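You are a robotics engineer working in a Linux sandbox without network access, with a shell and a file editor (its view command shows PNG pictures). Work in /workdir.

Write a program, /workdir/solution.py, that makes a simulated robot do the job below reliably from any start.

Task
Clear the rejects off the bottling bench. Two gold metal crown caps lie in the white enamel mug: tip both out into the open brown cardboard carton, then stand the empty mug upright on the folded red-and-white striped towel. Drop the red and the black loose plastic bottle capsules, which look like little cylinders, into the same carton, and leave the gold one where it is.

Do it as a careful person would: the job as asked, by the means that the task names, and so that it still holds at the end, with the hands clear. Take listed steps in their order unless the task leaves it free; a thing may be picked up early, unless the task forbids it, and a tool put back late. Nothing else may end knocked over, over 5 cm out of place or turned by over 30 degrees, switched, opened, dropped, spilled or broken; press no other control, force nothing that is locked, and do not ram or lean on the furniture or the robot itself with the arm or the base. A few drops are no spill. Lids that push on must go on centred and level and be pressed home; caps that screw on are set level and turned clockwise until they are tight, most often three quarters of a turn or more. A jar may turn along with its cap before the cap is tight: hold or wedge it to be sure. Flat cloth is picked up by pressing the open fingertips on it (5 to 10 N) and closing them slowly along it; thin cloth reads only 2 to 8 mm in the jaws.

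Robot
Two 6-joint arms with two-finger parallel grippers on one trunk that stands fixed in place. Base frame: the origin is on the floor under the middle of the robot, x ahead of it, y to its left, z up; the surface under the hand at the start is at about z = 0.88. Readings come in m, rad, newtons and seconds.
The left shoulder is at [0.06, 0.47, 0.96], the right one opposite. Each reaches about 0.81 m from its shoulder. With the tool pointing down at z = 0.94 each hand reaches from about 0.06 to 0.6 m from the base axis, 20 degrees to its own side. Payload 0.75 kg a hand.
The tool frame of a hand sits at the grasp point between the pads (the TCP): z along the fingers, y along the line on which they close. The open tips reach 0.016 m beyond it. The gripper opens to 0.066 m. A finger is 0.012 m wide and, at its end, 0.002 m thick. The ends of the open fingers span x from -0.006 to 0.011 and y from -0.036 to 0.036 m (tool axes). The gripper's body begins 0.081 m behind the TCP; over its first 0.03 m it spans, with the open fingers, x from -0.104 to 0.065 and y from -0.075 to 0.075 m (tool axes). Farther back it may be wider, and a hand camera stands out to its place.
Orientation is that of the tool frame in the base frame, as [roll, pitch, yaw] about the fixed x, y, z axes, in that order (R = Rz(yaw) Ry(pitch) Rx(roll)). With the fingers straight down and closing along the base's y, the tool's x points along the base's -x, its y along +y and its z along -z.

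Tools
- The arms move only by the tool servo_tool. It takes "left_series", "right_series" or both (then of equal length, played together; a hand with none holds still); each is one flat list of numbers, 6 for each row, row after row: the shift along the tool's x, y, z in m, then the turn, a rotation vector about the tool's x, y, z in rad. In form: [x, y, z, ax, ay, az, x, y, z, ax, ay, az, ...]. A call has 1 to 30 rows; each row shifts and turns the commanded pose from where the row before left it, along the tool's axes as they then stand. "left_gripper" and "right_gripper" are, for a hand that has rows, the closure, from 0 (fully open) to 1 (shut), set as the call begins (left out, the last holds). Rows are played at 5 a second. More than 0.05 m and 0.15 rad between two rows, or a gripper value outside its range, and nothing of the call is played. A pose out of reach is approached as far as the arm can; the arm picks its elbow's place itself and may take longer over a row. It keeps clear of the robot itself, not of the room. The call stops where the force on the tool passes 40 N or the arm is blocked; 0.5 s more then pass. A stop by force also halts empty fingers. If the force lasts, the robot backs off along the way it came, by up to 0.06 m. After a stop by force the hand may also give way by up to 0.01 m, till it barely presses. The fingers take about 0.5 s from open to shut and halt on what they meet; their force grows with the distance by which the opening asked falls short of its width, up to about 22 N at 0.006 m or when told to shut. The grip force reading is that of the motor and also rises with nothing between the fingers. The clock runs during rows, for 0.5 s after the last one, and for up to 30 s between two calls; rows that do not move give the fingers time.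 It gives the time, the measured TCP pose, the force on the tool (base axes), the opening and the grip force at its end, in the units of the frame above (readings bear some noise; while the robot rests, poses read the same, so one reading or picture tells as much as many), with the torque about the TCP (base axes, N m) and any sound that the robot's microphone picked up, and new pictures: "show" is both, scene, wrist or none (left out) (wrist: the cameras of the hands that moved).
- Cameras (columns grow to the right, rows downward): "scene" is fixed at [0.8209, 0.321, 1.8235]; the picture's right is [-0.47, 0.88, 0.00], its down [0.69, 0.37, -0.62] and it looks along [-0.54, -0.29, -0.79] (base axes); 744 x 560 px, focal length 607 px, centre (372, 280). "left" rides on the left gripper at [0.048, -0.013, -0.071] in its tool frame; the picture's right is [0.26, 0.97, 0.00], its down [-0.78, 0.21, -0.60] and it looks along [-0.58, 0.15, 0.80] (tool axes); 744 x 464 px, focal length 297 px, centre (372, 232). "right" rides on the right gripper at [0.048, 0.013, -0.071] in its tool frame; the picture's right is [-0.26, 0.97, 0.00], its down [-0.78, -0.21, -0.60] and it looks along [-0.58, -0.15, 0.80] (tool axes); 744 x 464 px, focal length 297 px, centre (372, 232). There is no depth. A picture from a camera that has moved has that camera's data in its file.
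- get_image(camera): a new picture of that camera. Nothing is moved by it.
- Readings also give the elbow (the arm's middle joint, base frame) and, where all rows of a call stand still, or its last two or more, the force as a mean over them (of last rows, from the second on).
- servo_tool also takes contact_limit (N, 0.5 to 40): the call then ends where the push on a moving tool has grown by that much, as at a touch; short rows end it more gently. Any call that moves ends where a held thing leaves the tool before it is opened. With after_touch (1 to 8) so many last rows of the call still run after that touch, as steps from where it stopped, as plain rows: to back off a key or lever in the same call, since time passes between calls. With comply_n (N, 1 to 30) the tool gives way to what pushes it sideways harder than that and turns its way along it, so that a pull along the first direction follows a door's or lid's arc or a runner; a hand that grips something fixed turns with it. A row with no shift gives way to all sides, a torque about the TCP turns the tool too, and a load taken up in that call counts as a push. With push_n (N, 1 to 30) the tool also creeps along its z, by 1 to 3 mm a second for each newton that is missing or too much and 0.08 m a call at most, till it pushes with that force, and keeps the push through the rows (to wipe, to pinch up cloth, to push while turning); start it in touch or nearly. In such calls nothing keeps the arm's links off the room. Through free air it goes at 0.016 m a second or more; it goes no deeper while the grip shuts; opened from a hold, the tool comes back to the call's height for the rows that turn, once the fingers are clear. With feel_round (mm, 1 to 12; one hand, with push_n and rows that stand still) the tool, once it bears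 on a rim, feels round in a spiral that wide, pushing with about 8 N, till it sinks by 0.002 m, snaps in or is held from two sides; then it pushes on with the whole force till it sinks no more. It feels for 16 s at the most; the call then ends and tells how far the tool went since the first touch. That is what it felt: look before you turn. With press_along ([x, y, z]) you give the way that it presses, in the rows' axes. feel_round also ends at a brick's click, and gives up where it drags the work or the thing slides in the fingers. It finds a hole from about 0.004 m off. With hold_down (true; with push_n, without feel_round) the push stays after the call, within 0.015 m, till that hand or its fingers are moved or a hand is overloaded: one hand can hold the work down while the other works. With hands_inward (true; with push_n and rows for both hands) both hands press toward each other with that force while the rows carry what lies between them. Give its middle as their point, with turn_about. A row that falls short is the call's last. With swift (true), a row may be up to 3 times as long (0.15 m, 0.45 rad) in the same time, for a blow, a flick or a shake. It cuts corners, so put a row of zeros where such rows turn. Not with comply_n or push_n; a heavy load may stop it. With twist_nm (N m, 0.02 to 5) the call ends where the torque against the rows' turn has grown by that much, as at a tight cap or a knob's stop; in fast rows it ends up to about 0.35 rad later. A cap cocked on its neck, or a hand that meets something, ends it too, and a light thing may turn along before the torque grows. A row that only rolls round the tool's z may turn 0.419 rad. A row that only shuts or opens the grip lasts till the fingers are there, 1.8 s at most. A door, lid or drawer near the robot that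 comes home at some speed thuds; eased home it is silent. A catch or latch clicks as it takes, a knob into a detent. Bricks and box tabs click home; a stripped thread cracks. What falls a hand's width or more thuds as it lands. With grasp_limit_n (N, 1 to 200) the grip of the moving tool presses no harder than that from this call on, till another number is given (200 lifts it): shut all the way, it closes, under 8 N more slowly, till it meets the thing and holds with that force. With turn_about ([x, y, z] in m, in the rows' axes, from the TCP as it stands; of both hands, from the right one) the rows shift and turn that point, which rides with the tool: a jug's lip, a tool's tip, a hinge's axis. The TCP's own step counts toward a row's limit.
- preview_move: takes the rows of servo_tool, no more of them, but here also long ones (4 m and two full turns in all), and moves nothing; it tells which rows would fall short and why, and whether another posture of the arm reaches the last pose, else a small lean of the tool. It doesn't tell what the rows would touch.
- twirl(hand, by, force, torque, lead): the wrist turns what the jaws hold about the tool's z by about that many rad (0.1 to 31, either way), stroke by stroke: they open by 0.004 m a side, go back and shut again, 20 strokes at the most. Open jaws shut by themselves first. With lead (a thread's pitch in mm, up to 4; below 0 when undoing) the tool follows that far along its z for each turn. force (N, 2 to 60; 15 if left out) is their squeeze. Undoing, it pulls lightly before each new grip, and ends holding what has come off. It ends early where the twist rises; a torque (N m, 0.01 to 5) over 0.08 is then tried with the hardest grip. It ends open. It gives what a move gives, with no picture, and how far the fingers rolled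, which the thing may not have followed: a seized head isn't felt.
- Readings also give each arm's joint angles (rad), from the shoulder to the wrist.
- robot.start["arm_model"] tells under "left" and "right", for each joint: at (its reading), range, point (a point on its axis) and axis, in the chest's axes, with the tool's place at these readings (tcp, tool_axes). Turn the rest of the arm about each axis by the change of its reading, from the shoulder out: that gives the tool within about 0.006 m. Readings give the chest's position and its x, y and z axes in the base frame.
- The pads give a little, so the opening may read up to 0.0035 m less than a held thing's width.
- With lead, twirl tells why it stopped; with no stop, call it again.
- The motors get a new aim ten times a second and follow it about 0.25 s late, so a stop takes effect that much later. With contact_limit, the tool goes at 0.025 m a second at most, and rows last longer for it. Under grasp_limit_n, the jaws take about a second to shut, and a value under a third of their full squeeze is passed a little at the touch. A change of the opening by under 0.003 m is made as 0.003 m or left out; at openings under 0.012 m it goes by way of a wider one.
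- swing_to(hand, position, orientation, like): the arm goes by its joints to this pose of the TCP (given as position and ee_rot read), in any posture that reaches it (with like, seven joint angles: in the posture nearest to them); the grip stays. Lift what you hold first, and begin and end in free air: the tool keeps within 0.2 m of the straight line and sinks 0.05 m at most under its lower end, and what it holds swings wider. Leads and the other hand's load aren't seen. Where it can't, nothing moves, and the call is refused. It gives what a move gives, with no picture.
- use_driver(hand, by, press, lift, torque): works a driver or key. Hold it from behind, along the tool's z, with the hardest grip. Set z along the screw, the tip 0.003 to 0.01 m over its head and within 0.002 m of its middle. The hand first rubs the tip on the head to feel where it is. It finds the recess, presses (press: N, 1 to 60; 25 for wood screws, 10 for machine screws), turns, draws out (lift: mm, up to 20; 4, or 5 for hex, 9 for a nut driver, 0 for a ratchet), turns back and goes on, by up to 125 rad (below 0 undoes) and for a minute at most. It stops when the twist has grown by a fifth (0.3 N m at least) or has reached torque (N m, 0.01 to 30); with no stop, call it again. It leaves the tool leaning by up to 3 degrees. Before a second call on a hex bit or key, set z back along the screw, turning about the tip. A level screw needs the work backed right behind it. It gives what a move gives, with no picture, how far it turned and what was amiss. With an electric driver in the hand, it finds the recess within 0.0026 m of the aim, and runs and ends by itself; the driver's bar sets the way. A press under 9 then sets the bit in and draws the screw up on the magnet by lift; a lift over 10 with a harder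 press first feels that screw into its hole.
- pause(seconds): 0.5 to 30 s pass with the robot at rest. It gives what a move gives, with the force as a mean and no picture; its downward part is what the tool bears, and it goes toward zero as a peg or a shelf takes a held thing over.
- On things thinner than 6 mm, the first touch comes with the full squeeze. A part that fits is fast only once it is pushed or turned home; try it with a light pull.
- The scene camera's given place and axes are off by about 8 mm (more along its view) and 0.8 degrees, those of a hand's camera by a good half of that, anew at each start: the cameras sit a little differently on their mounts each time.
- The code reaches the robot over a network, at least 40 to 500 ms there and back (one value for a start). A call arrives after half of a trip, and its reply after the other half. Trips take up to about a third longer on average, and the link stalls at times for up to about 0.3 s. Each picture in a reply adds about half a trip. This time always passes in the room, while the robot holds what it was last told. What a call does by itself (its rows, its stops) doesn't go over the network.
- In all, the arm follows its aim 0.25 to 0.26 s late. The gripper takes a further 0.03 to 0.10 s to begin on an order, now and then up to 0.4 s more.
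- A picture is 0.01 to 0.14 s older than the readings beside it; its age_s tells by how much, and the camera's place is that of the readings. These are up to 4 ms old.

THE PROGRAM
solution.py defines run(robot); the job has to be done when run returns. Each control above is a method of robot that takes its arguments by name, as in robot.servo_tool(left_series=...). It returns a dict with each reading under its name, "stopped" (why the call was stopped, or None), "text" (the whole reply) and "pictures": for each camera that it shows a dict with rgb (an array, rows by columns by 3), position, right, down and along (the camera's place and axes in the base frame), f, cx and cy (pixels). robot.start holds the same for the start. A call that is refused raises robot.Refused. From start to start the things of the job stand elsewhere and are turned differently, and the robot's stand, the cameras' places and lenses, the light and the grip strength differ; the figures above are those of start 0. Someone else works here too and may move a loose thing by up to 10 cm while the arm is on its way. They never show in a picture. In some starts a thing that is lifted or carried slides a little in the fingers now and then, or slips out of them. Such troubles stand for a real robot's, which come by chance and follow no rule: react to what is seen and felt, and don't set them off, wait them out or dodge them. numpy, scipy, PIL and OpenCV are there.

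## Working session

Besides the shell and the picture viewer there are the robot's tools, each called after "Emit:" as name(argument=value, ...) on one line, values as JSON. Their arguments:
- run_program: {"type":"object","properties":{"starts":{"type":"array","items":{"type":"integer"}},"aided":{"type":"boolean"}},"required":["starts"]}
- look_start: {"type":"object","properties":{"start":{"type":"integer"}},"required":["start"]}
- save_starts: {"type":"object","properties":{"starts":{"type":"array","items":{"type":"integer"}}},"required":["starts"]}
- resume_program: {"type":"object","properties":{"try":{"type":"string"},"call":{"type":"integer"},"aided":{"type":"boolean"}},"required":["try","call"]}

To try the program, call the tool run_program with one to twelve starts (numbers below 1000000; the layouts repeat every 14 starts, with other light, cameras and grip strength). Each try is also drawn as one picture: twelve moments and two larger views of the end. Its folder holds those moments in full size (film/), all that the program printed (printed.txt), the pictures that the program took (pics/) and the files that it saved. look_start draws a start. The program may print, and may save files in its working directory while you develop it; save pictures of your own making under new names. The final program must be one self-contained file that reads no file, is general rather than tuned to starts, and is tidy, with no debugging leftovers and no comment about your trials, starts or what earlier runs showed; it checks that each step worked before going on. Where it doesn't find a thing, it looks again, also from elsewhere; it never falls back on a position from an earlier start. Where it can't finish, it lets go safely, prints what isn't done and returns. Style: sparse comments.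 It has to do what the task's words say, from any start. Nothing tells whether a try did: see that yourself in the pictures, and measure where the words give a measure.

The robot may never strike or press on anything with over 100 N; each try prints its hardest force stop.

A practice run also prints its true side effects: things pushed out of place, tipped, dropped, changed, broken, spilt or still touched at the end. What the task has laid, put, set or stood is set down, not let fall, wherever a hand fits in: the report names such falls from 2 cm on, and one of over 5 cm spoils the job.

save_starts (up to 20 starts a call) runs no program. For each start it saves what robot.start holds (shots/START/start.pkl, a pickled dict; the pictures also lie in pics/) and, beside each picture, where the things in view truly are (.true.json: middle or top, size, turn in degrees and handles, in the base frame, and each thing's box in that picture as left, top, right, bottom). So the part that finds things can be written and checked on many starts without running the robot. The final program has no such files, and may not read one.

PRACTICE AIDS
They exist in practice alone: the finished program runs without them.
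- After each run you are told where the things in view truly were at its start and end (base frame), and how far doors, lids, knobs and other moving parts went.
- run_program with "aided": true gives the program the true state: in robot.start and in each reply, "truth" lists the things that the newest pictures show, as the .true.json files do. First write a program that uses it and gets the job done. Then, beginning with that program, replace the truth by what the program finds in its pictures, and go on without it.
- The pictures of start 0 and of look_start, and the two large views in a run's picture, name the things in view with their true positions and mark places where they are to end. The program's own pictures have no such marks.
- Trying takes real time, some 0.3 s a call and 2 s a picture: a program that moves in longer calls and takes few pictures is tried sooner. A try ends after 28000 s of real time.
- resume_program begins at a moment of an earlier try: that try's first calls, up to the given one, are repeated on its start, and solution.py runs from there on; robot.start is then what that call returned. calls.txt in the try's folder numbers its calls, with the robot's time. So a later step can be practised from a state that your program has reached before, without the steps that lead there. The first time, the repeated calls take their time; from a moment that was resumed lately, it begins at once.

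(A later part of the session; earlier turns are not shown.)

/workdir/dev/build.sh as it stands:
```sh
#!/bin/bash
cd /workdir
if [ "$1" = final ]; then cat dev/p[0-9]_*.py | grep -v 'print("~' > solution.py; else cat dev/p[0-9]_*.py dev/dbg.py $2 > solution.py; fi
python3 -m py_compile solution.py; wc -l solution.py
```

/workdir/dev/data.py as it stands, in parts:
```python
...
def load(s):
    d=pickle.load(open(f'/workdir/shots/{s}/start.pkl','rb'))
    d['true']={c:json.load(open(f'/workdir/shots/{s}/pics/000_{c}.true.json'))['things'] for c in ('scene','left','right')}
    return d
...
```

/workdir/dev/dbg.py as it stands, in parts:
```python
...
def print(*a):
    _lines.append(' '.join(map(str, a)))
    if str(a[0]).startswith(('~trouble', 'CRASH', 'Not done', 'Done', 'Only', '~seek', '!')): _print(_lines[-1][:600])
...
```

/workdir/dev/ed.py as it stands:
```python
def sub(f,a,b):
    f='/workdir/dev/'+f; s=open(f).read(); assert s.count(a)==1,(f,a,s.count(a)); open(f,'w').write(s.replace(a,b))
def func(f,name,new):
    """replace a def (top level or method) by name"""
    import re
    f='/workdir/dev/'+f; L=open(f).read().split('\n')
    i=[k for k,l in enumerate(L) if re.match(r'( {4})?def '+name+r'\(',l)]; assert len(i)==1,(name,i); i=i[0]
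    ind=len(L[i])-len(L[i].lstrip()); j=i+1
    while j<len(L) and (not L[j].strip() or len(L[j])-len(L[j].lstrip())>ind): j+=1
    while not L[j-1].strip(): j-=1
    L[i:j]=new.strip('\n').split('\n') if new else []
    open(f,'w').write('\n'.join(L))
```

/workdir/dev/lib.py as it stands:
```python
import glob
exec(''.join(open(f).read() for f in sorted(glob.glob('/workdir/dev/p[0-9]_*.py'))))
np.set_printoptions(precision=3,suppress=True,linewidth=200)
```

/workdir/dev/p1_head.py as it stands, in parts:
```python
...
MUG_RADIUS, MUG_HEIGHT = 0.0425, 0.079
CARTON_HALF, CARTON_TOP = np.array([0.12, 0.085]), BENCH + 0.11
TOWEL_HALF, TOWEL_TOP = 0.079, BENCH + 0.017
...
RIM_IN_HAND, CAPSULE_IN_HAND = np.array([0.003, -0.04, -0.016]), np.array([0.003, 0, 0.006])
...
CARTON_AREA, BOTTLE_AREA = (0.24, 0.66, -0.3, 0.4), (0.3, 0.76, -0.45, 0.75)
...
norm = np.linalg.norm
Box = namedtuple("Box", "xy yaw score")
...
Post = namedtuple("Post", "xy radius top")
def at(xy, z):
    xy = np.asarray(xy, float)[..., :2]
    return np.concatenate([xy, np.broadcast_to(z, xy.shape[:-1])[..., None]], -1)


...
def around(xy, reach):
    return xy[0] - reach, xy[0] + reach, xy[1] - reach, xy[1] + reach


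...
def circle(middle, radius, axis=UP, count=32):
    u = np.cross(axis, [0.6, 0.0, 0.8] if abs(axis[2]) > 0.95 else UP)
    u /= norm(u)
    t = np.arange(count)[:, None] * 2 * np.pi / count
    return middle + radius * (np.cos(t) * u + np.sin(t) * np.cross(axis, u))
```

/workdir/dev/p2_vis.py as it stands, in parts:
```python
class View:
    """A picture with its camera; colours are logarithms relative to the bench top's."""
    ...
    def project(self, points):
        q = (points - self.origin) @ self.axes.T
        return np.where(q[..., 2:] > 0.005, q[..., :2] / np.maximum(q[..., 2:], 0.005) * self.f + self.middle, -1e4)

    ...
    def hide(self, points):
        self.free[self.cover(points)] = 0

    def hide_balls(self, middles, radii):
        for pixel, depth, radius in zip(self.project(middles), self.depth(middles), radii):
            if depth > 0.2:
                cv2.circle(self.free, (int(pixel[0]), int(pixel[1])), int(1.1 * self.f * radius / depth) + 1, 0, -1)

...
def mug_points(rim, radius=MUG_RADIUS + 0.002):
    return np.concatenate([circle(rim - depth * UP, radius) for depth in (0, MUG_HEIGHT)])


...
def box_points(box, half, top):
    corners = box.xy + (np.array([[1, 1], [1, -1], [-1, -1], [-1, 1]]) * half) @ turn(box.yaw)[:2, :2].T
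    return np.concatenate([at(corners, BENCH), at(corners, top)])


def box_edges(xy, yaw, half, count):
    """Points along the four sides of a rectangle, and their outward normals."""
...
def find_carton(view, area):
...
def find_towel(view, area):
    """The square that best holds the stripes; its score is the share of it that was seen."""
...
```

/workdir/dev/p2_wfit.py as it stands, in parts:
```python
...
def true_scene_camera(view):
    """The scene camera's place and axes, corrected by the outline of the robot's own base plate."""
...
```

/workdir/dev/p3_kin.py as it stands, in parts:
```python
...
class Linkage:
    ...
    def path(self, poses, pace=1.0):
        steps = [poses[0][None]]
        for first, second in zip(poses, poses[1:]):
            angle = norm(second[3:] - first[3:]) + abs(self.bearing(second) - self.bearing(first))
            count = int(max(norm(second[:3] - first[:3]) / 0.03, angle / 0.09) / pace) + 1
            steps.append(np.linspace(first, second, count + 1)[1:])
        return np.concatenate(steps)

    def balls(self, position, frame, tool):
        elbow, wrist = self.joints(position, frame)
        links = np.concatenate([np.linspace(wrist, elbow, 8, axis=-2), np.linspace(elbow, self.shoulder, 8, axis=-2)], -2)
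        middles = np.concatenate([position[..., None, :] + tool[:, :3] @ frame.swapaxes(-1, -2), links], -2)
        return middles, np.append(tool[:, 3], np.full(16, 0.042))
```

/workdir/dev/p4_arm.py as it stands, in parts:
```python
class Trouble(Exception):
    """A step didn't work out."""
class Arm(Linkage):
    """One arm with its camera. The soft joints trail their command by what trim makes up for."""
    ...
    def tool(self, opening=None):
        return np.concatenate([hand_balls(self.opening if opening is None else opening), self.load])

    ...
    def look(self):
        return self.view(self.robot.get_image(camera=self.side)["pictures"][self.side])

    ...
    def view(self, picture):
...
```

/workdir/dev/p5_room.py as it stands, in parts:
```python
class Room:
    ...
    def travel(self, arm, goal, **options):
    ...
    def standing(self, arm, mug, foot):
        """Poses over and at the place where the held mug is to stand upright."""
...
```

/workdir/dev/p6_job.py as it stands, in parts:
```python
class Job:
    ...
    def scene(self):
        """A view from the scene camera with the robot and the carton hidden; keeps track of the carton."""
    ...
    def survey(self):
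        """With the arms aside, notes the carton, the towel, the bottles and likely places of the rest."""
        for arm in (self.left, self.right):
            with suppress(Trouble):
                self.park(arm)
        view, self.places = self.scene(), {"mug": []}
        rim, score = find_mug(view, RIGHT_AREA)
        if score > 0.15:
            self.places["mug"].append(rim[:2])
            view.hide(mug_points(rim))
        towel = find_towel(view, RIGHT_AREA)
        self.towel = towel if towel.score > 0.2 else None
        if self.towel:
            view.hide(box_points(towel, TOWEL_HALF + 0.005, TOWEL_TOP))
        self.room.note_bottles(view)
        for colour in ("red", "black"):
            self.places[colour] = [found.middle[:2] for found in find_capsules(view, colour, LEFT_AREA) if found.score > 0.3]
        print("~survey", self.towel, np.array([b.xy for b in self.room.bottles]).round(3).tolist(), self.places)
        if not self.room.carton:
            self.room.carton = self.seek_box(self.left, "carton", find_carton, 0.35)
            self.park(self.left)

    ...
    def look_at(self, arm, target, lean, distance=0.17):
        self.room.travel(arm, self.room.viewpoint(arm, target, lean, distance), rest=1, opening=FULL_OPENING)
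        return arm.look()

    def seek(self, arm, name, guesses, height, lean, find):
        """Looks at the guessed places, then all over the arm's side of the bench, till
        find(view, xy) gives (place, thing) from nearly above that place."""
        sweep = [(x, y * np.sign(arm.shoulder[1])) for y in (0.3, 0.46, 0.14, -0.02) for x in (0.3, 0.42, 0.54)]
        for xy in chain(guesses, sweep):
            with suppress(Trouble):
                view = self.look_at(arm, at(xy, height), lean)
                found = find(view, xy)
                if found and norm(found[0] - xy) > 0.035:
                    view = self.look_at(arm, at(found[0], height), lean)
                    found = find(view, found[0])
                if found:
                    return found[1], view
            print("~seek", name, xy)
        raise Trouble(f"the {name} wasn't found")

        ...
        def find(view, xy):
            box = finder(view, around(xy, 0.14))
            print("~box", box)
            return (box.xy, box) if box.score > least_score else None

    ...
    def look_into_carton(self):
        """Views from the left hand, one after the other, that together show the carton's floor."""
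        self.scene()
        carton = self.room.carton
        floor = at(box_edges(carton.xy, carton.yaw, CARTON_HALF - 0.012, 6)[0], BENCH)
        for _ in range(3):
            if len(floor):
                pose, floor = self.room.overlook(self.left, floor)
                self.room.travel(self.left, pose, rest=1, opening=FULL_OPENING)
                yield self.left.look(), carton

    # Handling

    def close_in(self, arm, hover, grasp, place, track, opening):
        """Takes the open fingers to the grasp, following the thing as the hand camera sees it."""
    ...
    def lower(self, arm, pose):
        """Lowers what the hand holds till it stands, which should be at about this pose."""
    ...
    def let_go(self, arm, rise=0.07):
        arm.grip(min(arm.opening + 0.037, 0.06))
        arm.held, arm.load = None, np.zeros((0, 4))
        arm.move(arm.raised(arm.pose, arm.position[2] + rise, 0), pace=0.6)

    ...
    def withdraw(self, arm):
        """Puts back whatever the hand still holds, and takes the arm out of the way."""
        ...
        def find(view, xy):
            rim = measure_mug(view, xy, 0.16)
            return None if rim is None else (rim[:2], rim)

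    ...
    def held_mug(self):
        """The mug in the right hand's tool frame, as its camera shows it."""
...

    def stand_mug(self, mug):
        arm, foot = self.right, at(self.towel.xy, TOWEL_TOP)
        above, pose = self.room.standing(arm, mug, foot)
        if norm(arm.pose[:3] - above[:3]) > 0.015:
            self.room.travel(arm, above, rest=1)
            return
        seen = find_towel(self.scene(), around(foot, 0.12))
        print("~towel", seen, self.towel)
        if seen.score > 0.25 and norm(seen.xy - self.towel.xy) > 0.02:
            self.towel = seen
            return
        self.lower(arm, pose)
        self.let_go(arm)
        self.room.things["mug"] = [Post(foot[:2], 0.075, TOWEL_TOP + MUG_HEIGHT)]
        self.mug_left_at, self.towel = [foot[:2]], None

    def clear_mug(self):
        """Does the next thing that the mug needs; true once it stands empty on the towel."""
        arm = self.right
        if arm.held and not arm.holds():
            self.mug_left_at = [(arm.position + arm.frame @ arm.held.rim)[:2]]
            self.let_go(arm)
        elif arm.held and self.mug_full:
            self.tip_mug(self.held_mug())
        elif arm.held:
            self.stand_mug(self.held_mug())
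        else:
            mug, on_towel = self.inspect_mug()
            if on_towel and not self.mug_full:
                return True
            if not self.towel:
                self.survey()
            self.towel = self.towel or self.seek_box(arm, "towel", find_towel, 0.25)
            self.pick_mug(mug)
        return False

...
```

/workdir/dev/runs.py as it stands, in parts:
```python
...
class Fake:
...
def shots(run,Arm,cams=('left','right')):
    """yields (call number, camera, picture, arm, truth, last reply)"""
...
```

View /workdir/runs/015_start139/film.png

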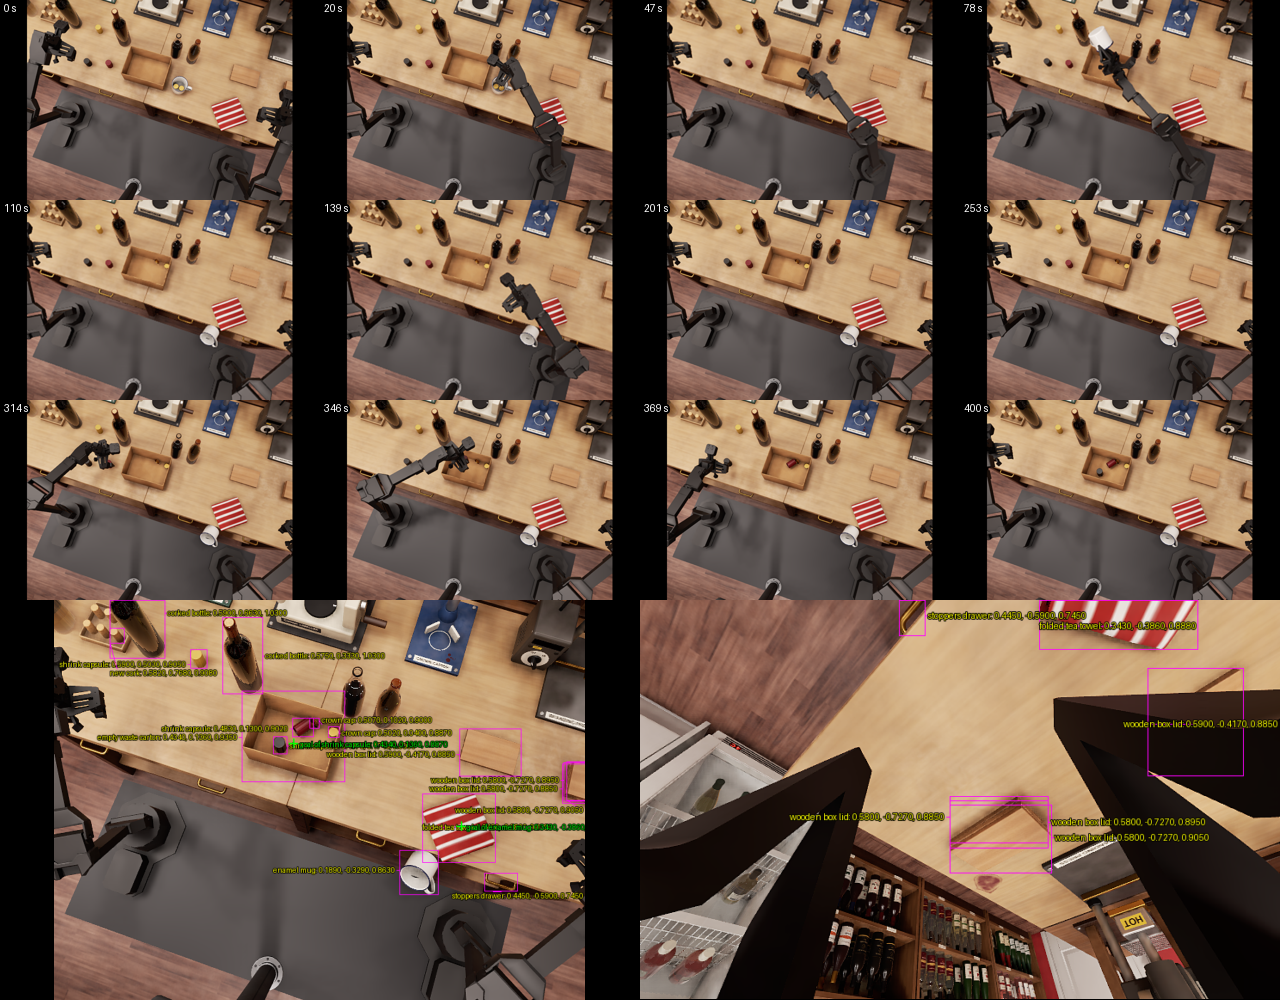

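```bash
cd /workdir; cat > dev/t_tw2.py <<'E'
import sys; sys.path.insert(0,'/workdir/dev')
from lib import *; from runs import *; import lib,data
lib.print=lambda *a:None
ims=[]
for run in sys.argv[1:]:
    out=[]
    s=int(run.split('start')[1]); T=np.array(data.get(s,'folded tea towel')[0]['centre'])
    for n,c,p,arm,truth,last in shots(run,Arm,('right',)):
        v=arm.view(p)
        if arm.opening<0.01 and norm(arm.position[:2]-T[:2])<0.16 and arm.position[2]<1.09 and arm.position[2]>1.045:
            rim=arm.position+arm.frame@RIM_IN_HAND
            v.hide(mug_points(rim,0.048))
            t=find_towel(v,around(rim,0.12))
            out.append(f'{t.score:.2f} {(t.xy-T[:2])*1000//1} off {norm(rim[:2]-T[:2])*1000:.0f}')
            ims.append(cv2.resize(p['rgb'],None,fx=.5,fy=.5))
    print(run[-3:],out)
ims=ims[-12:]
Image.fromarray(np.vstack([np.hstack(ims[i:i+4]) for i in range(0,12,4)])).save('/tmp/a.png')
E
python3 dev/t_tw2.py runs/01[1235]*
```

```text
120 ['0.20 [-32.  18.] off 4']
121 ['0.27 [ 0. -2.] off 14']
122 ['0.28 [-5.  5.] off 15']
123 ['0.24 [3. 0.] off 8', '0.18 [3. 0.] off 8', '0.03 [-22.  -7.] off 78', '0.03 [-11.   4.] off 78', '0.15 [2. 1.] off 8']
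124 ['0.25 [-11.   6.] off 10']
125 ['0.17 [ 0. -9.] off 4']
126 ['0.23 [-22.  -8.] off 2']
127 ['0.14 [ 2. -1.] off 10']
128 []
123 ['0.22 [ 3. -1.] off 10']
129 []
130 ['0.30 [-3. 17.] off 10']
131 ['0.23 [-2. 11.] off 13']
132 ['0.23 [-6. -2.] off 3']
133 ['0.26 [3. 2.] off 7']
137 ['0.13 [-9. -2.] off 48', '0.14 [-11.   0.] off 48', '0.12 [-9. -1.] off 6']
138 ['0.15 [-6.  8.] off 57', '0.15 [-6.  9.] off 56', '0.34 [-5.  7.] off 12']
139 ['0.00 [-85.  50.] off 98']
140 ['0.00 [-67.  50.] off 83', '0.00 [-67.  49.] off 83', '0.15 [-21.  -5.] off 5']
```

View /tmp/a.png

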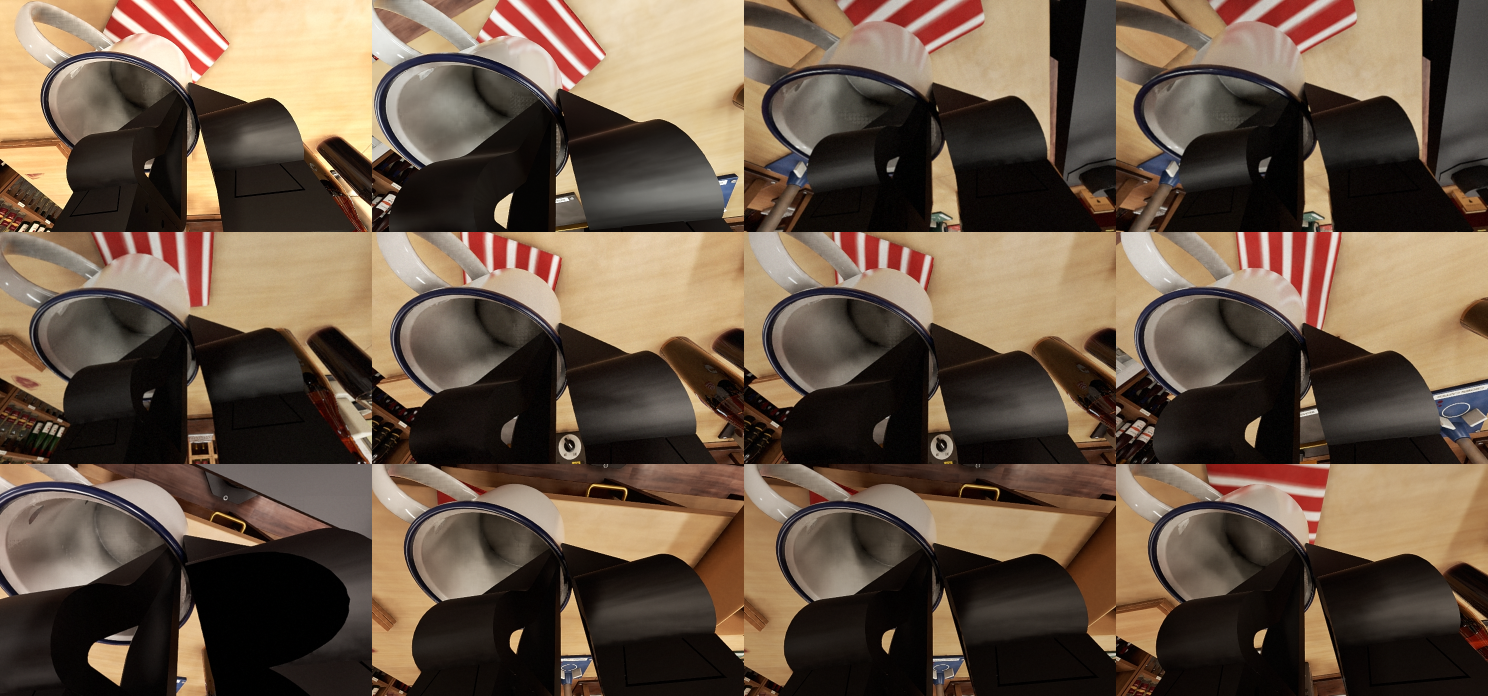

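```bash
cd /workdir; python3 - <<'E'
import sys; sys.path.insert(0,'dev')
from ed import *
func('p6_job.py','stand_mug','''    def over_towel(self, mug):
        arm, view = self.right, self.right.look()
        view.hide(mug_points(arm.position + arm.frame @ mug.rim, MUG_RADIUS + 0.005))
        seen = max((find_towel(each, around(self.towel.xy, 0.12)) for each in (self.scene(), view)), key=lambda box: box.score)
        print("~towel", seen, self.towel)
        return seen.score > 0.1 and norm(seen.xy - self.towel.xy) < 0.02

    def stand_mug(self, mug):
        arm, foot = self.right, at(self.towel.xy, TOWEL_TOP)
        above, pose = self.room.standing(arm, mug, foot)
        if norm(arm.pose[:3] - above[:3]) > 0.015:
            self.room.travel(arm, above, rest=1)
            return
        if not self.over_towel(mug):
            self.survey()
            if not self.towel or norm(self.towel.xy - foot[:2]) > 0.02:
                raise Trouble("the towel isn't where it was")
            self.room.travel(arm, above, rest=1)
        self.lower(arm, pose)
        self.let_go(arm)
        self.room.things["mug"] = [Post(foot[:2], 0.075, TOWEL_TOP + MUG_HEIGHT)]
        self.mug_left_at, self.towel = [foot[:2]], None
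''')
sub('p6_job.py','''        elif arm.held:
            self.stand_mug(self.held_mug())
''','''        elif arm.held and self.towel:
            self.stand_mug(self.held_mug())
        elif arm.held:
            self.withdraw(arm)
''')
E
cat > dev/f3.py <<'E'


# ---- fault injection: blind scene camera for one thing each, and a stale towel
_count = {}
def once(key):
    _count[key] = _count.get(key, 0) + 1
    return _count[key] == 1
def _blind(f, empty):
    return lambda view, *a: f(view, *a) if view.close else empty
_init = Job.__init__
def _i(self, robot):
    global find_mug, find_towel, find_carton, find_capsules
    _init(self, robot)
    m = [t for t in robot.start['truth'] if t['name'] == 'enamel mug'][0]['centre']
    mode = {-0.082: 'stale', -0.271: 'towel', -0.215: 'carton', -0.152: 'things'}.get(round(m[1], 3), 'stale')
    print('!mode', mode)
    if mode == 'towel': find_towel = _blind(find_towel, Box(np.zeros(2), 0, 0))
    if mode == 'carton': find_carton = _blind(find_carton, Box(np.zeros(2), 0, 0))
    if mode == 'things': find_mug, find_capsules = _blind(find_mug, (None, 0)), _blind(find_capsules, [])
    if mode == 'stale':
        _sm = Job.stand_mug
        def _s(self, mug):
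            if once('sm'): self.towel = self.towel._replace(xy=self.towel.xy + [-0.084, 0.039])
            return _sm(self, mug)
        Job.stand_mug = _s
Job.__init__ = _i
E
dev/build.sh dev dev/f3.py
```

```text
1396 solution.py
```

Emit:
run_program(starts=[139,149,150,151], aided=true)

```text
start 139: the program ran to its end; ended at 192 s after 118 calls; force stops 0; side effects: none; picture: runs/016_start139/film.png
truly, at the start (base frame, m): enamel mug middle [0.4, -0.082, 0.92], turned -90.0 degrees; empty waste carton middle [0.434, 0.136, 0.935], turned 91.0 degrees; crown cap middle [0.4, -0.05, 0.887], turned -90.0 degrees; crown cap middle [0.4, -0.084, 0.887], turned -90.0 degrees; folded tea towel middle [0.343, -0.386, 0.888], turned 37.0 degrees; shrink capsule middle [0.4, 0.363, 0.905], turned -53.0 degrees; shrink capsule middle [0.37, 0.486, 0.905], turned -49.0 degrees; corked bottle middle [0.575, 0.333, 1.03], turned -90.0 degrees; shrink capsule middle [0.59, 0.503, 0.905], turned -90.0 degrees; corked bottle middle [0.59, 0.663, 1.03], turned -90.0 degrees; wooden box lid middle [0.59, -0.417, 0.885], turned -90.0 degrees; ribbon drawer middle [0.445, 0.37, 0.745], slid to 0.0 (shut 0.0, open 0.315)
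truly, at the end (base frame, m): enamel mug middle [0.327, -0.377, 0.937], turned -141.0 degrees; empty waste carton middle [0.434, 0.136, 0.935], turned 91.0 degrees; crown cap middle [0.464, 0.138, 0.887], turned 31.0 degrees; crown cap middle [0.37, 0.128, 0.887], turned 76.0 degrees; folded tea towel middle [0.343, -0.386, 0.888], turned 37.0 degrees; shrink capsule middle [0.429, 0.095, 0.902], turned 4.0 degrees; shrink capsule middle [0.41, 0.179, 0.909], turned -90.0 degrees; corked bottle middle [0.59, 0.663, 1.03], turned -90.0 degrees; shrink capsule middle [0.59, 0.503, 0.905], turned -90.0 degrees; wooden box lid middle [0.58, -0.727, 0.905], turned -89.0 degrees; wooden box lid middle [0.58, -0.727, 0.895], turned -91.0 degrees; corked bottle middle [0.575, 0.333, 1.03], turned -90.0 degrees; wooden box lid middle [0.58, -0.727, 0.885], turned -89.0 degrees; stoppers drawer middle [0.445, -0.59, 0.745], slid to 0.0 (shut 0.0, open 0.315); new cork middle [0.582, 0.768, 0.908], turned -34.0 degrees; wooden box lid middle [0.59, -0.417, 0.885], turned -90.0 degrees
truly, parts that move: ribbon drawer slides from 0 (shut) to 315 (open) mm: 0 at the start, 0 to 0 on the way, 0 at the end; stoppers drawer slides from 0 (shut) to 315 (open) mm: 0 at the start, 0 to 0 on the way, 0 at the end; cloths drawer slides from 0 (shut) to 315 (open) mm: 0 at the start, 0 to 0 on the way, 0 at the end; sprung label roller slides from 0 (shut) to 22 (open) mm: -0 at the start, -0 to -0 on the way, -0 at the end; labeller roller arm turns from 0 (shut) to 52 (open) degrees: 0 at the start, 0 to 0 on the way, 0 at the end; corks drawer slides from 0 (shut) to 315 (open) mm: 0 at the start, 0 to 0 on the way, 0 at the end
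!mode stale
~trouble: the towel isn't where it was
Done.

start 149: the program ran to its end; ended at 517 s after 275 calls; force stops 0; side effects: none; picture: runs/016_start149/film.png
truly, at the start (base frame, m): enamel mug middle [0.45, -0.271, 0.92], turned -90.0 degrees; empty waste carton middle [0.428, -0.042, 0.935], turned 83.0 degrees; crown cap middle [0.45, -0.239, 0.887], turned -90.0 degrees; folded tea towel middle [0.452, -0.556, 0.888], turned 140.0 degrees; shrink capsule middle [0.475, 0.28, 0.905], turned -34.0 degrees; shrink capsule middle [0.535, 0.266, 0.905], turned -78.0 degrees; corked bottle middle [0.64, 0.474, 1.03], turned -90.0 degrees; new cork middle [0.632, 0.579, 0.908], turned -34.0 degrees; juice bottle middle [0.64, -0.276, 0.995], turned -90.0 degrees; new cork middle [0.632, 0.624, 0.908], turned -87.0 degrees; shrink capsule middle [0.64, 0.314, 0.905], turned -90.0 degrees
truly, at the end (base frame, m): enamel mug middle [0.45, -0.256, 0.92], turned -90.0 degrees; empty waste carton middle [0.428, -0.042, 0.935], turned 83.0 degrees; crown cap middle [0.372, -0.102, 0.887], turned -156.0 degrees; crown cap middle [0.353, -0.134, 0.887], turned -138.0 degrees; folded tea towel middle [0.452, -0.556, 0.888], turned 140.0 degrees; shrink capsule middle [0.432, -0.025, 0.909], turned -62.0 degrees; shrink capsule middle [0.451, -0.13, 0.902], turned 43.0 degrees; corked bottle middle [0.64, 0.474, 1.03], turned -90.0 degrees; house wine bottle middle [0.63, 0.774, 1.03], turned -90.0 degrees; wooden box lid middle [0.64, -0.606, 0.885], turned -90.0 degrees
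truly, parts that move: cloths drawer slides from 0 (shut) to 315 (open) mm: 0 at the start, 0 to 0 on the way, 0 at the end; stoppers drawer slides from 0 (shut) to 315 (open) mm: 0 at the start, 0 to 0 on the way, 0 at the end; ribbon drawer slides from 0 (shut) to 315 (open) mm: 0 at the start, 0 to 0 on the way, 0 at the end; sprung label roller slides from 0 (shut) to 22 (open) mm: -0 at the start, -0 to -0 on the way, -0 at the end; labeller roller arm turns from 0 (shut) to 52 (open) degrees: 0 at the start, 0 to 0 on the way, 0 at the end; labeller turntable turns from 0 (shut) to 360 (open) degrees: 0 at the start, 0 to 0 on the way, 0 at the end; bottle labeller crank turns from 0 (shut) to 360 (open) degrees: 0 at the start, 0 to 0 on the way, 0 at the end
!mode towel
~seek towel (0.3, -0.3)
~seek towel (0.42, -0.3)
~seek towel (0.54, -0.3)
~trouble: the towel isn't where it was
~seek towel (0.3, -0.3)
~seek towel (0.42, -0.3)
~seek towel (0.54, -0.3)
~trouble: the towel isn't where it was
~seek towel (0.3, -0.3)
~seek towel (0.42, -0.3)
~seek towel (0.54, -0.3)
~trouble: the towel isn't where it was
~seek towel (0.3, -0.3)
~seek towel (0.42, -0.3)
~seek towel (0.54, -0.3)
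~trouble: the towel isn't where it was
Not done: emptying the mug and standing it on the towel (the towel isn't where it was).

start 150: the program ran to its end; ended at 221 s after 118 calls; force stops 0; side effects: none; picture: runs/016_start150/film.png
truly, at the start (base frame, m): enamel mug middle [0.37, -0.215, 0.92], turned -90.0 degrees; empty waste carton middle [0.364, -0.02, 0.935], turned 179.0 degrees; crown cap middle [0.37, -0.183, 0.887], turned -90.0 degrees; folded tea towel middle [0.343, -0.542, 0.888], turned 15.0 degrees; shrink capsule middle [0.424, 0.24, 0.905], turned -24.0 degrees; shrink capsule middle [0.342, 0.35, 0.905], turned -96.0 degrees; corked bottle middle [0.56, 0.53, 1.03], turned -90.0 degrees; shrink capsule middle [0.56, 0.37, 0.905], turned -90.0 degrees; wooden box lid middle [0.56, -0.55, 0.885], turned -90.0 degrees; new cork middle [0.552, 0.635, 0.908], turned -34.0 degrees; corked bottle middle [0.545, 0.2, 1.03], turned -90.0 degrees; juice bottle middle [0.56, -0.22, 0.995], turned -90.0 degrees; new cork middle [0.552, 0.68, 0.908], turned -87.0 degrees; new cork middle [0.608, 0.635, 0.908], turned 125.0 degrees; new cork middle [0.552, 0.725, 0.908], turned -140.0 degrees; cork tray middle [0.58, 0.68, 0.891], turned -90.0 degrees
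truly, at the end (base frame, m): enamel mug middle [0.33, -0.549, 0.937], turned -169.0 degrees; empty waste carton middle [0.364, -0.02, 0.935], turned 179.0 degrees; crown cap middle [0.469, 0.108, 0.883], turned -51.0 degrees; crown cap middle [0.405, 0.164, 0.883], turned -86.0 degrees; folded tea towel middle [0.343, -0.542, 0.888], turned 15.0 degrees; shrink capsule middle [0.559, 0.082, 0.898], turned -103.0 degrees; shrink capsule middle [0.482, 0.157, 0.898], turned -139.0 degrees; corked bottle middle [0.56, 0.53, 1.03], turned -90.0 degrees; new cork middle [0.552, 0.635, 0.908], turned -34.0 degrees; new cork middle [0.552, 0.68, 0.908], turned -87.0 degrees; wooden box lid middle [0.56, -0.55, 0.885], turned -90.0 degrees; new cork middle [0.552, 0.725, 0.908], turned -140.0 degrees; house wine bottle middle [0.55, 0.83, 1.03], turned -90.0 degrees; cork tray middle [0.58, 0.68, 0.891], turned -90.0 degrees; new cork middle [0.608, 0.635, 0.908], turned 125.0 degrees; new cork middle [0.608, 0.725, 0.908], turned -105.0 degrees
truly, parts that move: stoppers drawer slides from 0 (shut) to 315 (open) mm: 0 at the start, 0 to 0 on the way, 0 at the end; ribbon drawer slides from 0 (shut) to 315 (open) mm: 0 at the start, 0 to 0 on the way, 0 at the end; sprung label roller slides from 0 (shut) to 22 (open) mm: -0 at the start, -0 to -0 on the way, -0 at the end; labeller roller arm turns from 0 (shut) to 52 (open) degrees: 0 at the start, 0 to 0 on the way, 0 at the end; labeller turntable turns from 0 (shut) to 360 (open) degrees: 0 at the start, 0 to 0 on the way, 0 at the end
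!mode carton
~seek carton (0.3, 0.3)
~seek carton (0.42, 0.3)
~seek red capsule (0.3, 0.3)
Done.

start 151: the program ran to its end; ended at 190 s after 110 calls; force stops 0; side effects: none; picture: runs/016_start151/film.png
truly, at the start (base frame, m): enamel mug middle [0.4, -0.152, 0.92], turned -90.0 degrees; empty waste carton middle [0.375, 0.12, 0.935], turned -62.0 degrees; crown cap middle [0.4, -0.12, 0.887], turned -90.0 degrees; crown cap middle [0.4, -0.154, 0.887], turned -90.0 degrees; folded tea towel middle [0.41, -0.389, 0.888], turned -91.0 degrees; shrink capsule middle [0.451, 0.34, 0.905], turned 156.0 degrees; shrink capsule middle [0.382, 0.44, 0.905], turned -75.0 degrees; corked bottle middle [0.59, 0.593, 1.03], turned -90.0 degrees; corked bottle middle [0.575, 0.263, 1.03], turned -90.0 degrees; shrink capsule middle [0.59, 0.433, 0.905], turned -90.0 degrees; wooden box lid middle [0.59, -0.487, 0.885], turned -90.0 degrees; new cork middle [0.582, 0.698, 0.908], turned -34.0 degrees
truly, at the end (base frame, m): enamel mug middle [0.402, -0.409, 0.937], turned -144.0 degrees; empty waste carton middle [0.375, 0.12, 0.935], turned -62.0 degrees; crown cap middle [0.391, 0.122, 0.887], turned -67.0 degrees; crown cap middle [0.371, 0.128, 0.892], turned -159.0 degrees; folded tea towel middle [0.41, -0.389, 0.888], turned -91.0 degrees; shrink capsule middle [0.351, 0.061, 0.902], turned 9.0 degrees; shrink capsule middle [0.301, 0.165, 0.902], turned 38.0 degrees; corked bottle middle [0.59, 0.593, 1.03], turned -90.0 degrees; shrink capsule middle [0.59, 0.433, 0.905], turned -90.0 degrees; wooden box lid middle [0.59, -0.487, 0.885], turned -90.0 degrees; new cork middle [0.582, 0.743, 0.908], turned -87.0 degrees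; stoppers drawer middle [0.445, -0.59, 0.745], slid to 0.0 (shut 0.0, open 0.315); new cork middle [0.582, 0.788, 0.908], turned -140.0 degrees; wooden box lid middle [0.58, -0.797, 0.905], turned -89.0 degrees
truly, parts that move: stoppers drawer slides from 0 (shut) to 315 (open) mm: 0 at the start, 0 to 0 on the way, 0 at the end; cloths drawer slides from 0 (shut) to 315 (open) mm: 0 at the start, 0 to 0 on the way, 0 at the end; ribbon drawer slides from 0 (shut) to 315 (open) mm: 0 at the start, 0 to 0 on the way, 0 at the end; sprung label roller slides from 0 (shut) to 22 (open) mm: -0 at the start, -0 to -0 on the way, -0 at the end; labeller roller arm turns from 0 (shut) to 52 (open) degrees: 0 at the start, 0 to 0 on the way, 0 at the end; labeller turntable turns from 0 (shut) to 360 (open) degrees: 0 at the start, 0 to 0 on the way, 0 at the end
!mode things
Only one cap is in sight in the carton; the other may lie under it.
Done.
```

```bash
cd /workdir; grep -E '^~(box|caps|in carton)' runs/016_start150/log.txt | cut -c1-150; grep -E '^~(box|towel.*Box.*Box)' runs/016_start149/log.txt | cut -c1-190 | head -8
cat > dev/t_cb.py <<'E'
import sys; sys.path.insert(0,'/workdir/dev')
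from lib import *; from runs import *; import lib,data
lib.print=lambda *a:None
ims=[]
for run in sys.argv[1:]:
    s=int(run.split('start')[1]); C=np.array(data.get(s,'empty waste carton')[0]['centre'][:2]); out=[]
    for n,c,p,arm,truth,last in shots(run,Arm,('left',)):
        v=arm.view(p)
        if arm.position[2]>1.05 and len(out)<5:
            xy=(arm.position+arm.frame@[-.02,0,.17])[:2]
            b=find_carton(v,around(xy,0.14))
            out.append(f'{b.score:.2f}/{norm(b.xy-C)*1000:.0f}({norm(xy-C)*1000:.0f})')
            if s==150 and len(ims)<4:
                im=p['rgb'].copy()
                for q in v.project(at(box_edges(b.xy,b.yaw,CARTON_HALF,30)[0],CARTON_TOP)): cv2.circle(im,tuple(int(x) for x in q),2,(0,255,255),-1)
                ims.append(cv2.resize(im,None,fx=.6,fy=.6))
    print(s,out)
Image.fromarray(np.hstack(ims)).save('/tmp/a.png')
E
python3 dev/t_cb.py runs/016_start150 runs/013*
```

```text
~box Box(xy=array([0.161, 0.362]), yaw=1.4486232791552933, score=0.32890630528955583)
~box Box(xy=array([0.562, 0.438]), yaw=1.614429558094755, score=0.30425307206598085)
~box Box(xy=array([0.43 , 0.164]), yaw=3.080506129769992, score=0.4289517747064974)
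~box Box(xy=array([0.439, 0.13 ]), yaw=0.0, score=0.4156504032568225)
~caps [0.98, 0.92, 0.85, 0.61]
~in carton [(0.85, 0.015)]
~in carton [(0.82, 0.08), (0.39, -0.029), (0.09, -0.054)]
~box Box(xy=array([ 0.3, -0.3]), yaw=0.0, score=0.0)
~box Box(xy=array([ 0.42, -0.3 ]), yaw=0.0, score=0.0)
~box Box(xy=array([ 0.54, -0.3 ]), yaw=0.0, score=0.0)
~box Box(xy=array([ 0.44, -0.56]), yaw=0.8901179185171081, score=0.7292940616607666)
~box Box(xy=array([ 0.453, -0.566]), yaw=0.8377580409572782, score=0.7932712435722351)
~towel Box(xy=array([ 0.435, -0.547]), yaw=0.8901179185171081, score=0.25349316000938416) Box(xy=array([ 0.453, -0.566]), yaw=0.8377580409572782, score=0.7932712435722351)
~box Box(xy=array([ 0.3, -0.3]), yaw=0.0, score=0.0)
~box Box(xy=array([ 0.42, -0.3 ]), yaw=0.0, score=0.0)
150 ['0.31/444(330)', '0.31/501(326)', '0.43/195(363)', '0.41/199(198)', '0.45/141(149)']
123 ['0.82/2(71)', '0.56/104(196)', '0.48/135(235)', '0.82/2(71)', '0.21/463(317)']
129 ['0.73/19(152)', '0.67/24(8)', '0.66/142(216)', '0.68/14(159)', '0.54/109(264)']
130 ['0.77/17(74)', '0.77/18(74)', '0.77/17(74)', '0.77/17(73)', '0.48/120(189)']
131 ['0.79/4(77)', '0.52/152(278)', '0.81/3(74)', '0.50/139(220)']
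132 ['0.69/28(72)', '0.51/150(260)', '0.69/27(67)', '0.51/113(216)', '0.67/30(71)']
133 ['0.63/17(75)', '0.62/17(74)', '0.61/17(74)', '0.62/17(74)', '0.44/207(340)']
```

View /tmp/a.png

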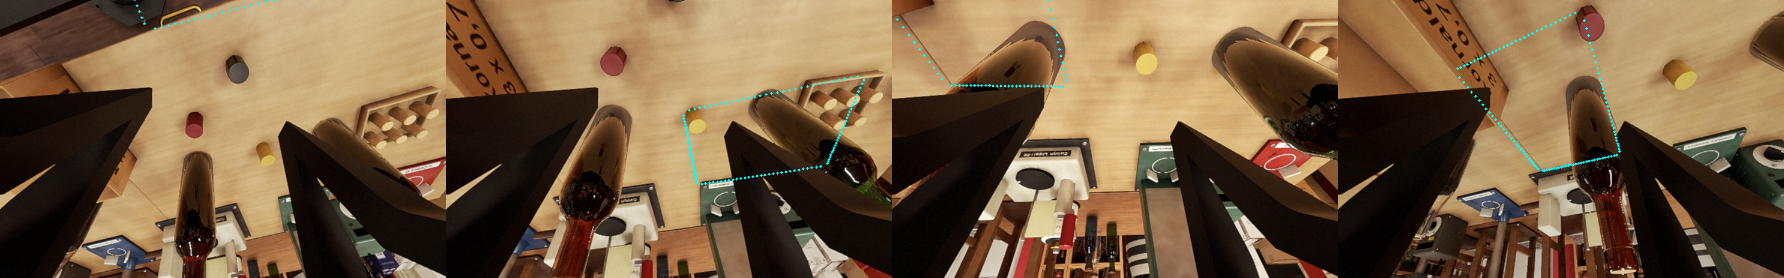

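```bash
cd /workdir; python3 - <<'E'
import sys; sys.path.insert(0,'dev')
from ed import *
sub('p6_job.py','''                view = self.look_at(arm, at(xy, height), lean)
                found = find(view, xy)
                if found and norm(found[0] - xy) > 0.035:
                    view = self.look_at(arm, at(found[0], height), lean)
                    found = find(view, found[0])
                if found:
                    return found[1], view
''','''                for _ in range(3):
                    view = self.look_at(arm, at(xy, height), lean)
                    found = find(view, xy)
                    if not found:
                        break
                    if norm(found[0] - xy) < 0.04:
                        return found[1], view
                    xy = found[0]
''')
sub('p6_job.py','find_carton, 0.35)','find_carton, 0.57)')
sub('p6_job.py','norm(seen.xy - self.towel.xy) < 0.02','norm(seen.xy - self.towel.xy) < 0.03')
E
dev/build.sh dev dev/f3.py
cat > dev/t_cs.py <<'E'
import sys; sys.path.insert(0,'/workdir/dev')
from lib import *; from runs import *; import lib,data
lib.print=lambda *a:None
R=[]
for s in data.STARTS[::2]:
    d=data.load(s); v=View(d['pictures']['scene']); v.origin,v.axes=true_scene_camera(v)
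    for c in ('left','right'):
        arm=Arm(Fake(d),c); v.hide_balls(*arm.balls(arm.position,arm.frame,arm.tool()))
    b=find_carton(v,CARTON_AREA); C=np.array(data.get(s,'empty waste carton')[0]['centre'][:2])
    v.hide(box_points(b,CARTON_HALF+0.003,CARTON_TOP))
    R.append((b.score,norm(b.xy-C),find_carton(v,CARTON_AREA).score))
R=np.array(R); print(np.sort(R[:,0])[:5],np.sort(R[:,1])[-5:],np.sort(R[:,2])[-5:])
E
python3 dev/t_cs.py
```

```text
1397 solution.py
[0.64  0.69  0.69  0.698 0.713] [0.005 0.006 0.009 0.015 0.02 ] [0.56  0.591 0.598 0.629 0.655]
```

Emit:
run_program(starts=[149,150], aided=true)

```text
start 149: the program ran to its end; ended at 252 s after 126 calls; force stops 0; side effects: none; picture: runs/017_start149/film.png
truly, at the start (base frame, m): enamel mug middle [0.45, -0.271, 0.92], turned -90.0 degrees; empty waste carton middle [0.428, -0.042, 0.935], turned 83.0 degrees; crown cap middle [0.45, -0.239, 0.887], turned -90.0 degrees; folded tea towel middle [0.452, -0.556, 0.888], turned 140.0 degrees; shrink capsule middle [0.475, 0.28, 0.905], turned -34.0 degrees; shrink capsule middle [0.535, 0.266, 0.905], turned -78.0 degrees; corked bottle middle [0.64, 0.474, 1.03], turned -90.0 degrees; new cork middle [0.632, 0.579, 0.908], turned -34.0 degrees; juice bottle middle [0.64, -0.276, 0.995], turned -90.0 degrees; new cork middle [0.632, 0.624, 0.908], turned -87.0 degrees; shrink capsule middle [0.64, 0.314, 0.905], turned -90.0 degrees
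truly, at the end (base frame, m): enamel mug middle [0.438, -0.569, 0.937], turned -159.0 degrees; empty waste carton middle [0.428, -0.042, 0.935], turned 83.0 degrees; crown cap middle [0.361, -0.092, 0.887], turned 117.0 degrees; crown cap middle [0.361, -0.05, 0.887], turned -27.0 degrees; folded tea towel middle [0.452, -0.556, 0.888], turned 140.0 degrees; shrink capsule middle [0.432, -0.025, 0.909], turned -62.0 degrees; shrink capsule middle [0.449, -0.133, 0.902], turned 41.0 degrees; corked bottle middle [0.64, 0.474, 1.03], turned -90.0 degrees; house wine bottle middle [0.63, 0.774, 1.03], turned -90.0 degrees
truly, parts that move: cloths drawer slides from 0 (shut) to 315 (open) mm: 0 at the start, 0 to 0 on the way, 0 at the end; stoppers drawer slides from 0 (shut) to 315 (open) mm: 0 at the start, 0 to 0 on the way, 0 at the end; ribbon drawer slides from 0 (shut) to 315 (open) mm: 0 at the start, 0 to 0 on the way, 0 at the end; sprung label roller slides from 0 (shut) to 22 (open) mm: -0 at the start, -0 to -0 on the way, -0 at the end; labeller roller arm turns from 0 (shut) to 52 (open) degrees: 0 at the start, 0 to 0 on the way, 0 at the end; labeller turntable turns from 0 (shut) to 360 (open) degrees: 0 at the start, 0 to 0 on the way, 0 at the end; bottle labeller crank turns from 0 (shut) to 360 (open) degrees: 0 at the start, 0 to 0 on the way, 0 at the end
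!mode towel
~seek towel (0.3, -0.3)
~seek towel (0.42, -0.3)
~seek towel (0.54, -0.3)
Only one cap is in sight in the carton; the other may lie under it.
Done.

start 150: the program ran to its end; ended at 252 s after 132 calls; force stops 0; side effects: none; picture: runs/017_start150/film.png
truly, at the start (base frame, m): enamel mug middle [0.37, -0.215, 0.92], turned -90.0 degrees; empty waste carton middle [0.364, -0.02, 0.935], turned 179.0 degrees; crown cap middle [0.37, -0.183, 0.887], turned -90.0 degrees; folded tea towel middle [0.343, -0.542, 0.888], turned 15.0 degrees; shrink capsule middle [0.424, 0.24, 0.905], turned -24.0 degrees; shrink capsule middle [0.342, 0.35, 0.905], turned -96.0 degrees; corked bottle middle [0.56, 0.53, 1.03], turned -90.0 degrees; shrink capsule middle [0.56, 0.37, 0.905], turned -90.0 degrees; wooden box lid middle [0.56, -0.55, 0.885], turned -90.0 degrees; new cork middle [0.552, 0.635, 0.908], turned -34.0 degrees; corked bottle middle [0.545, 0.2, 1.03], turned -90.0 degrees; juice bottle middle [0.56, -0.22, 0.995], turned -90.0 degrees; new cork middle [0.552, 0.68, 0.908], turned -87.0 degrees; new cork middle [0.608, 0.635, 0.908], turned 125.0 degrees; new cork middle [0.552, 0.725, 0.908], turned -140.0 degrees; cork tray middle [0.58, 0.68, 0.891], turned -90.0 degrees
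truly, at the end (base frame, m): enamel mug middle [0.331, -0.547, 0.937], turned -169.0 degrees; empty waste carton middle [0.364, -0.02, 0.935], turned 179.0 degrees; crown cap middle [0.345, -0.078, 0.887], turned -22.0 degrees; crown cap middle [0.307, -0.038, 0.887], turned -178.0 degrees; folded tea towel middle [0.343, -0.542, 0.888], turned 15.0 degrees; shrink capsule middle [0.349, -0.029, 0.909], turned -63.0 degrees; shrink capsule middle [0.317, 0.025, 0.902], turned 170.0 degrees; corked bottle middle [0.56, 0.53, 1.03], turned -90.0 degrees; wooden box lid middle [0.56, -0.55, 0.885], turned -90.0 degrees; house wine bottle middle [0.55, 0.83, 1.03], turned -90.0 degrees; cork tray middle [0.58, 0.68, 0.891], turned -90.0 degrees; new cork middle [0.608, 0.635, 0.908], turned 125.0 degrees; stoppers drawer middle [0.445, -0.69, 0.745], slid to 0.0 (shut 0.0, open 0.315)
truly, parts that move: stoppers drawer slides from 0 (shut) to 315 (open) mm: 0 at the start, 0 to 0 on the way, 0 at the end; ribbon drawer slides from 0 (shut) to 315 (open) mm: 0 at the start, 0 to 0 on the way, 0 at the end; sprung label roller slides from 0 (shut) to 22 (open) mm: -0 at the start, -0 to -0 on the way, -0 at the end; labeller roller arm turns from 0 (shut) to 52 (open) degrees: 0 at the start, 0 to 0 on the way, 0 at the end
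!mode carton
~seek carton (0.3, 0.3)
~seek carton (0.42, 0.3)
~seek carton (0.54, 0.3)
~seek carton (0.3, 0.46)
~seek carton (0.42, 0.46)
~seek carton (0.54, 0.46)
Done.
```

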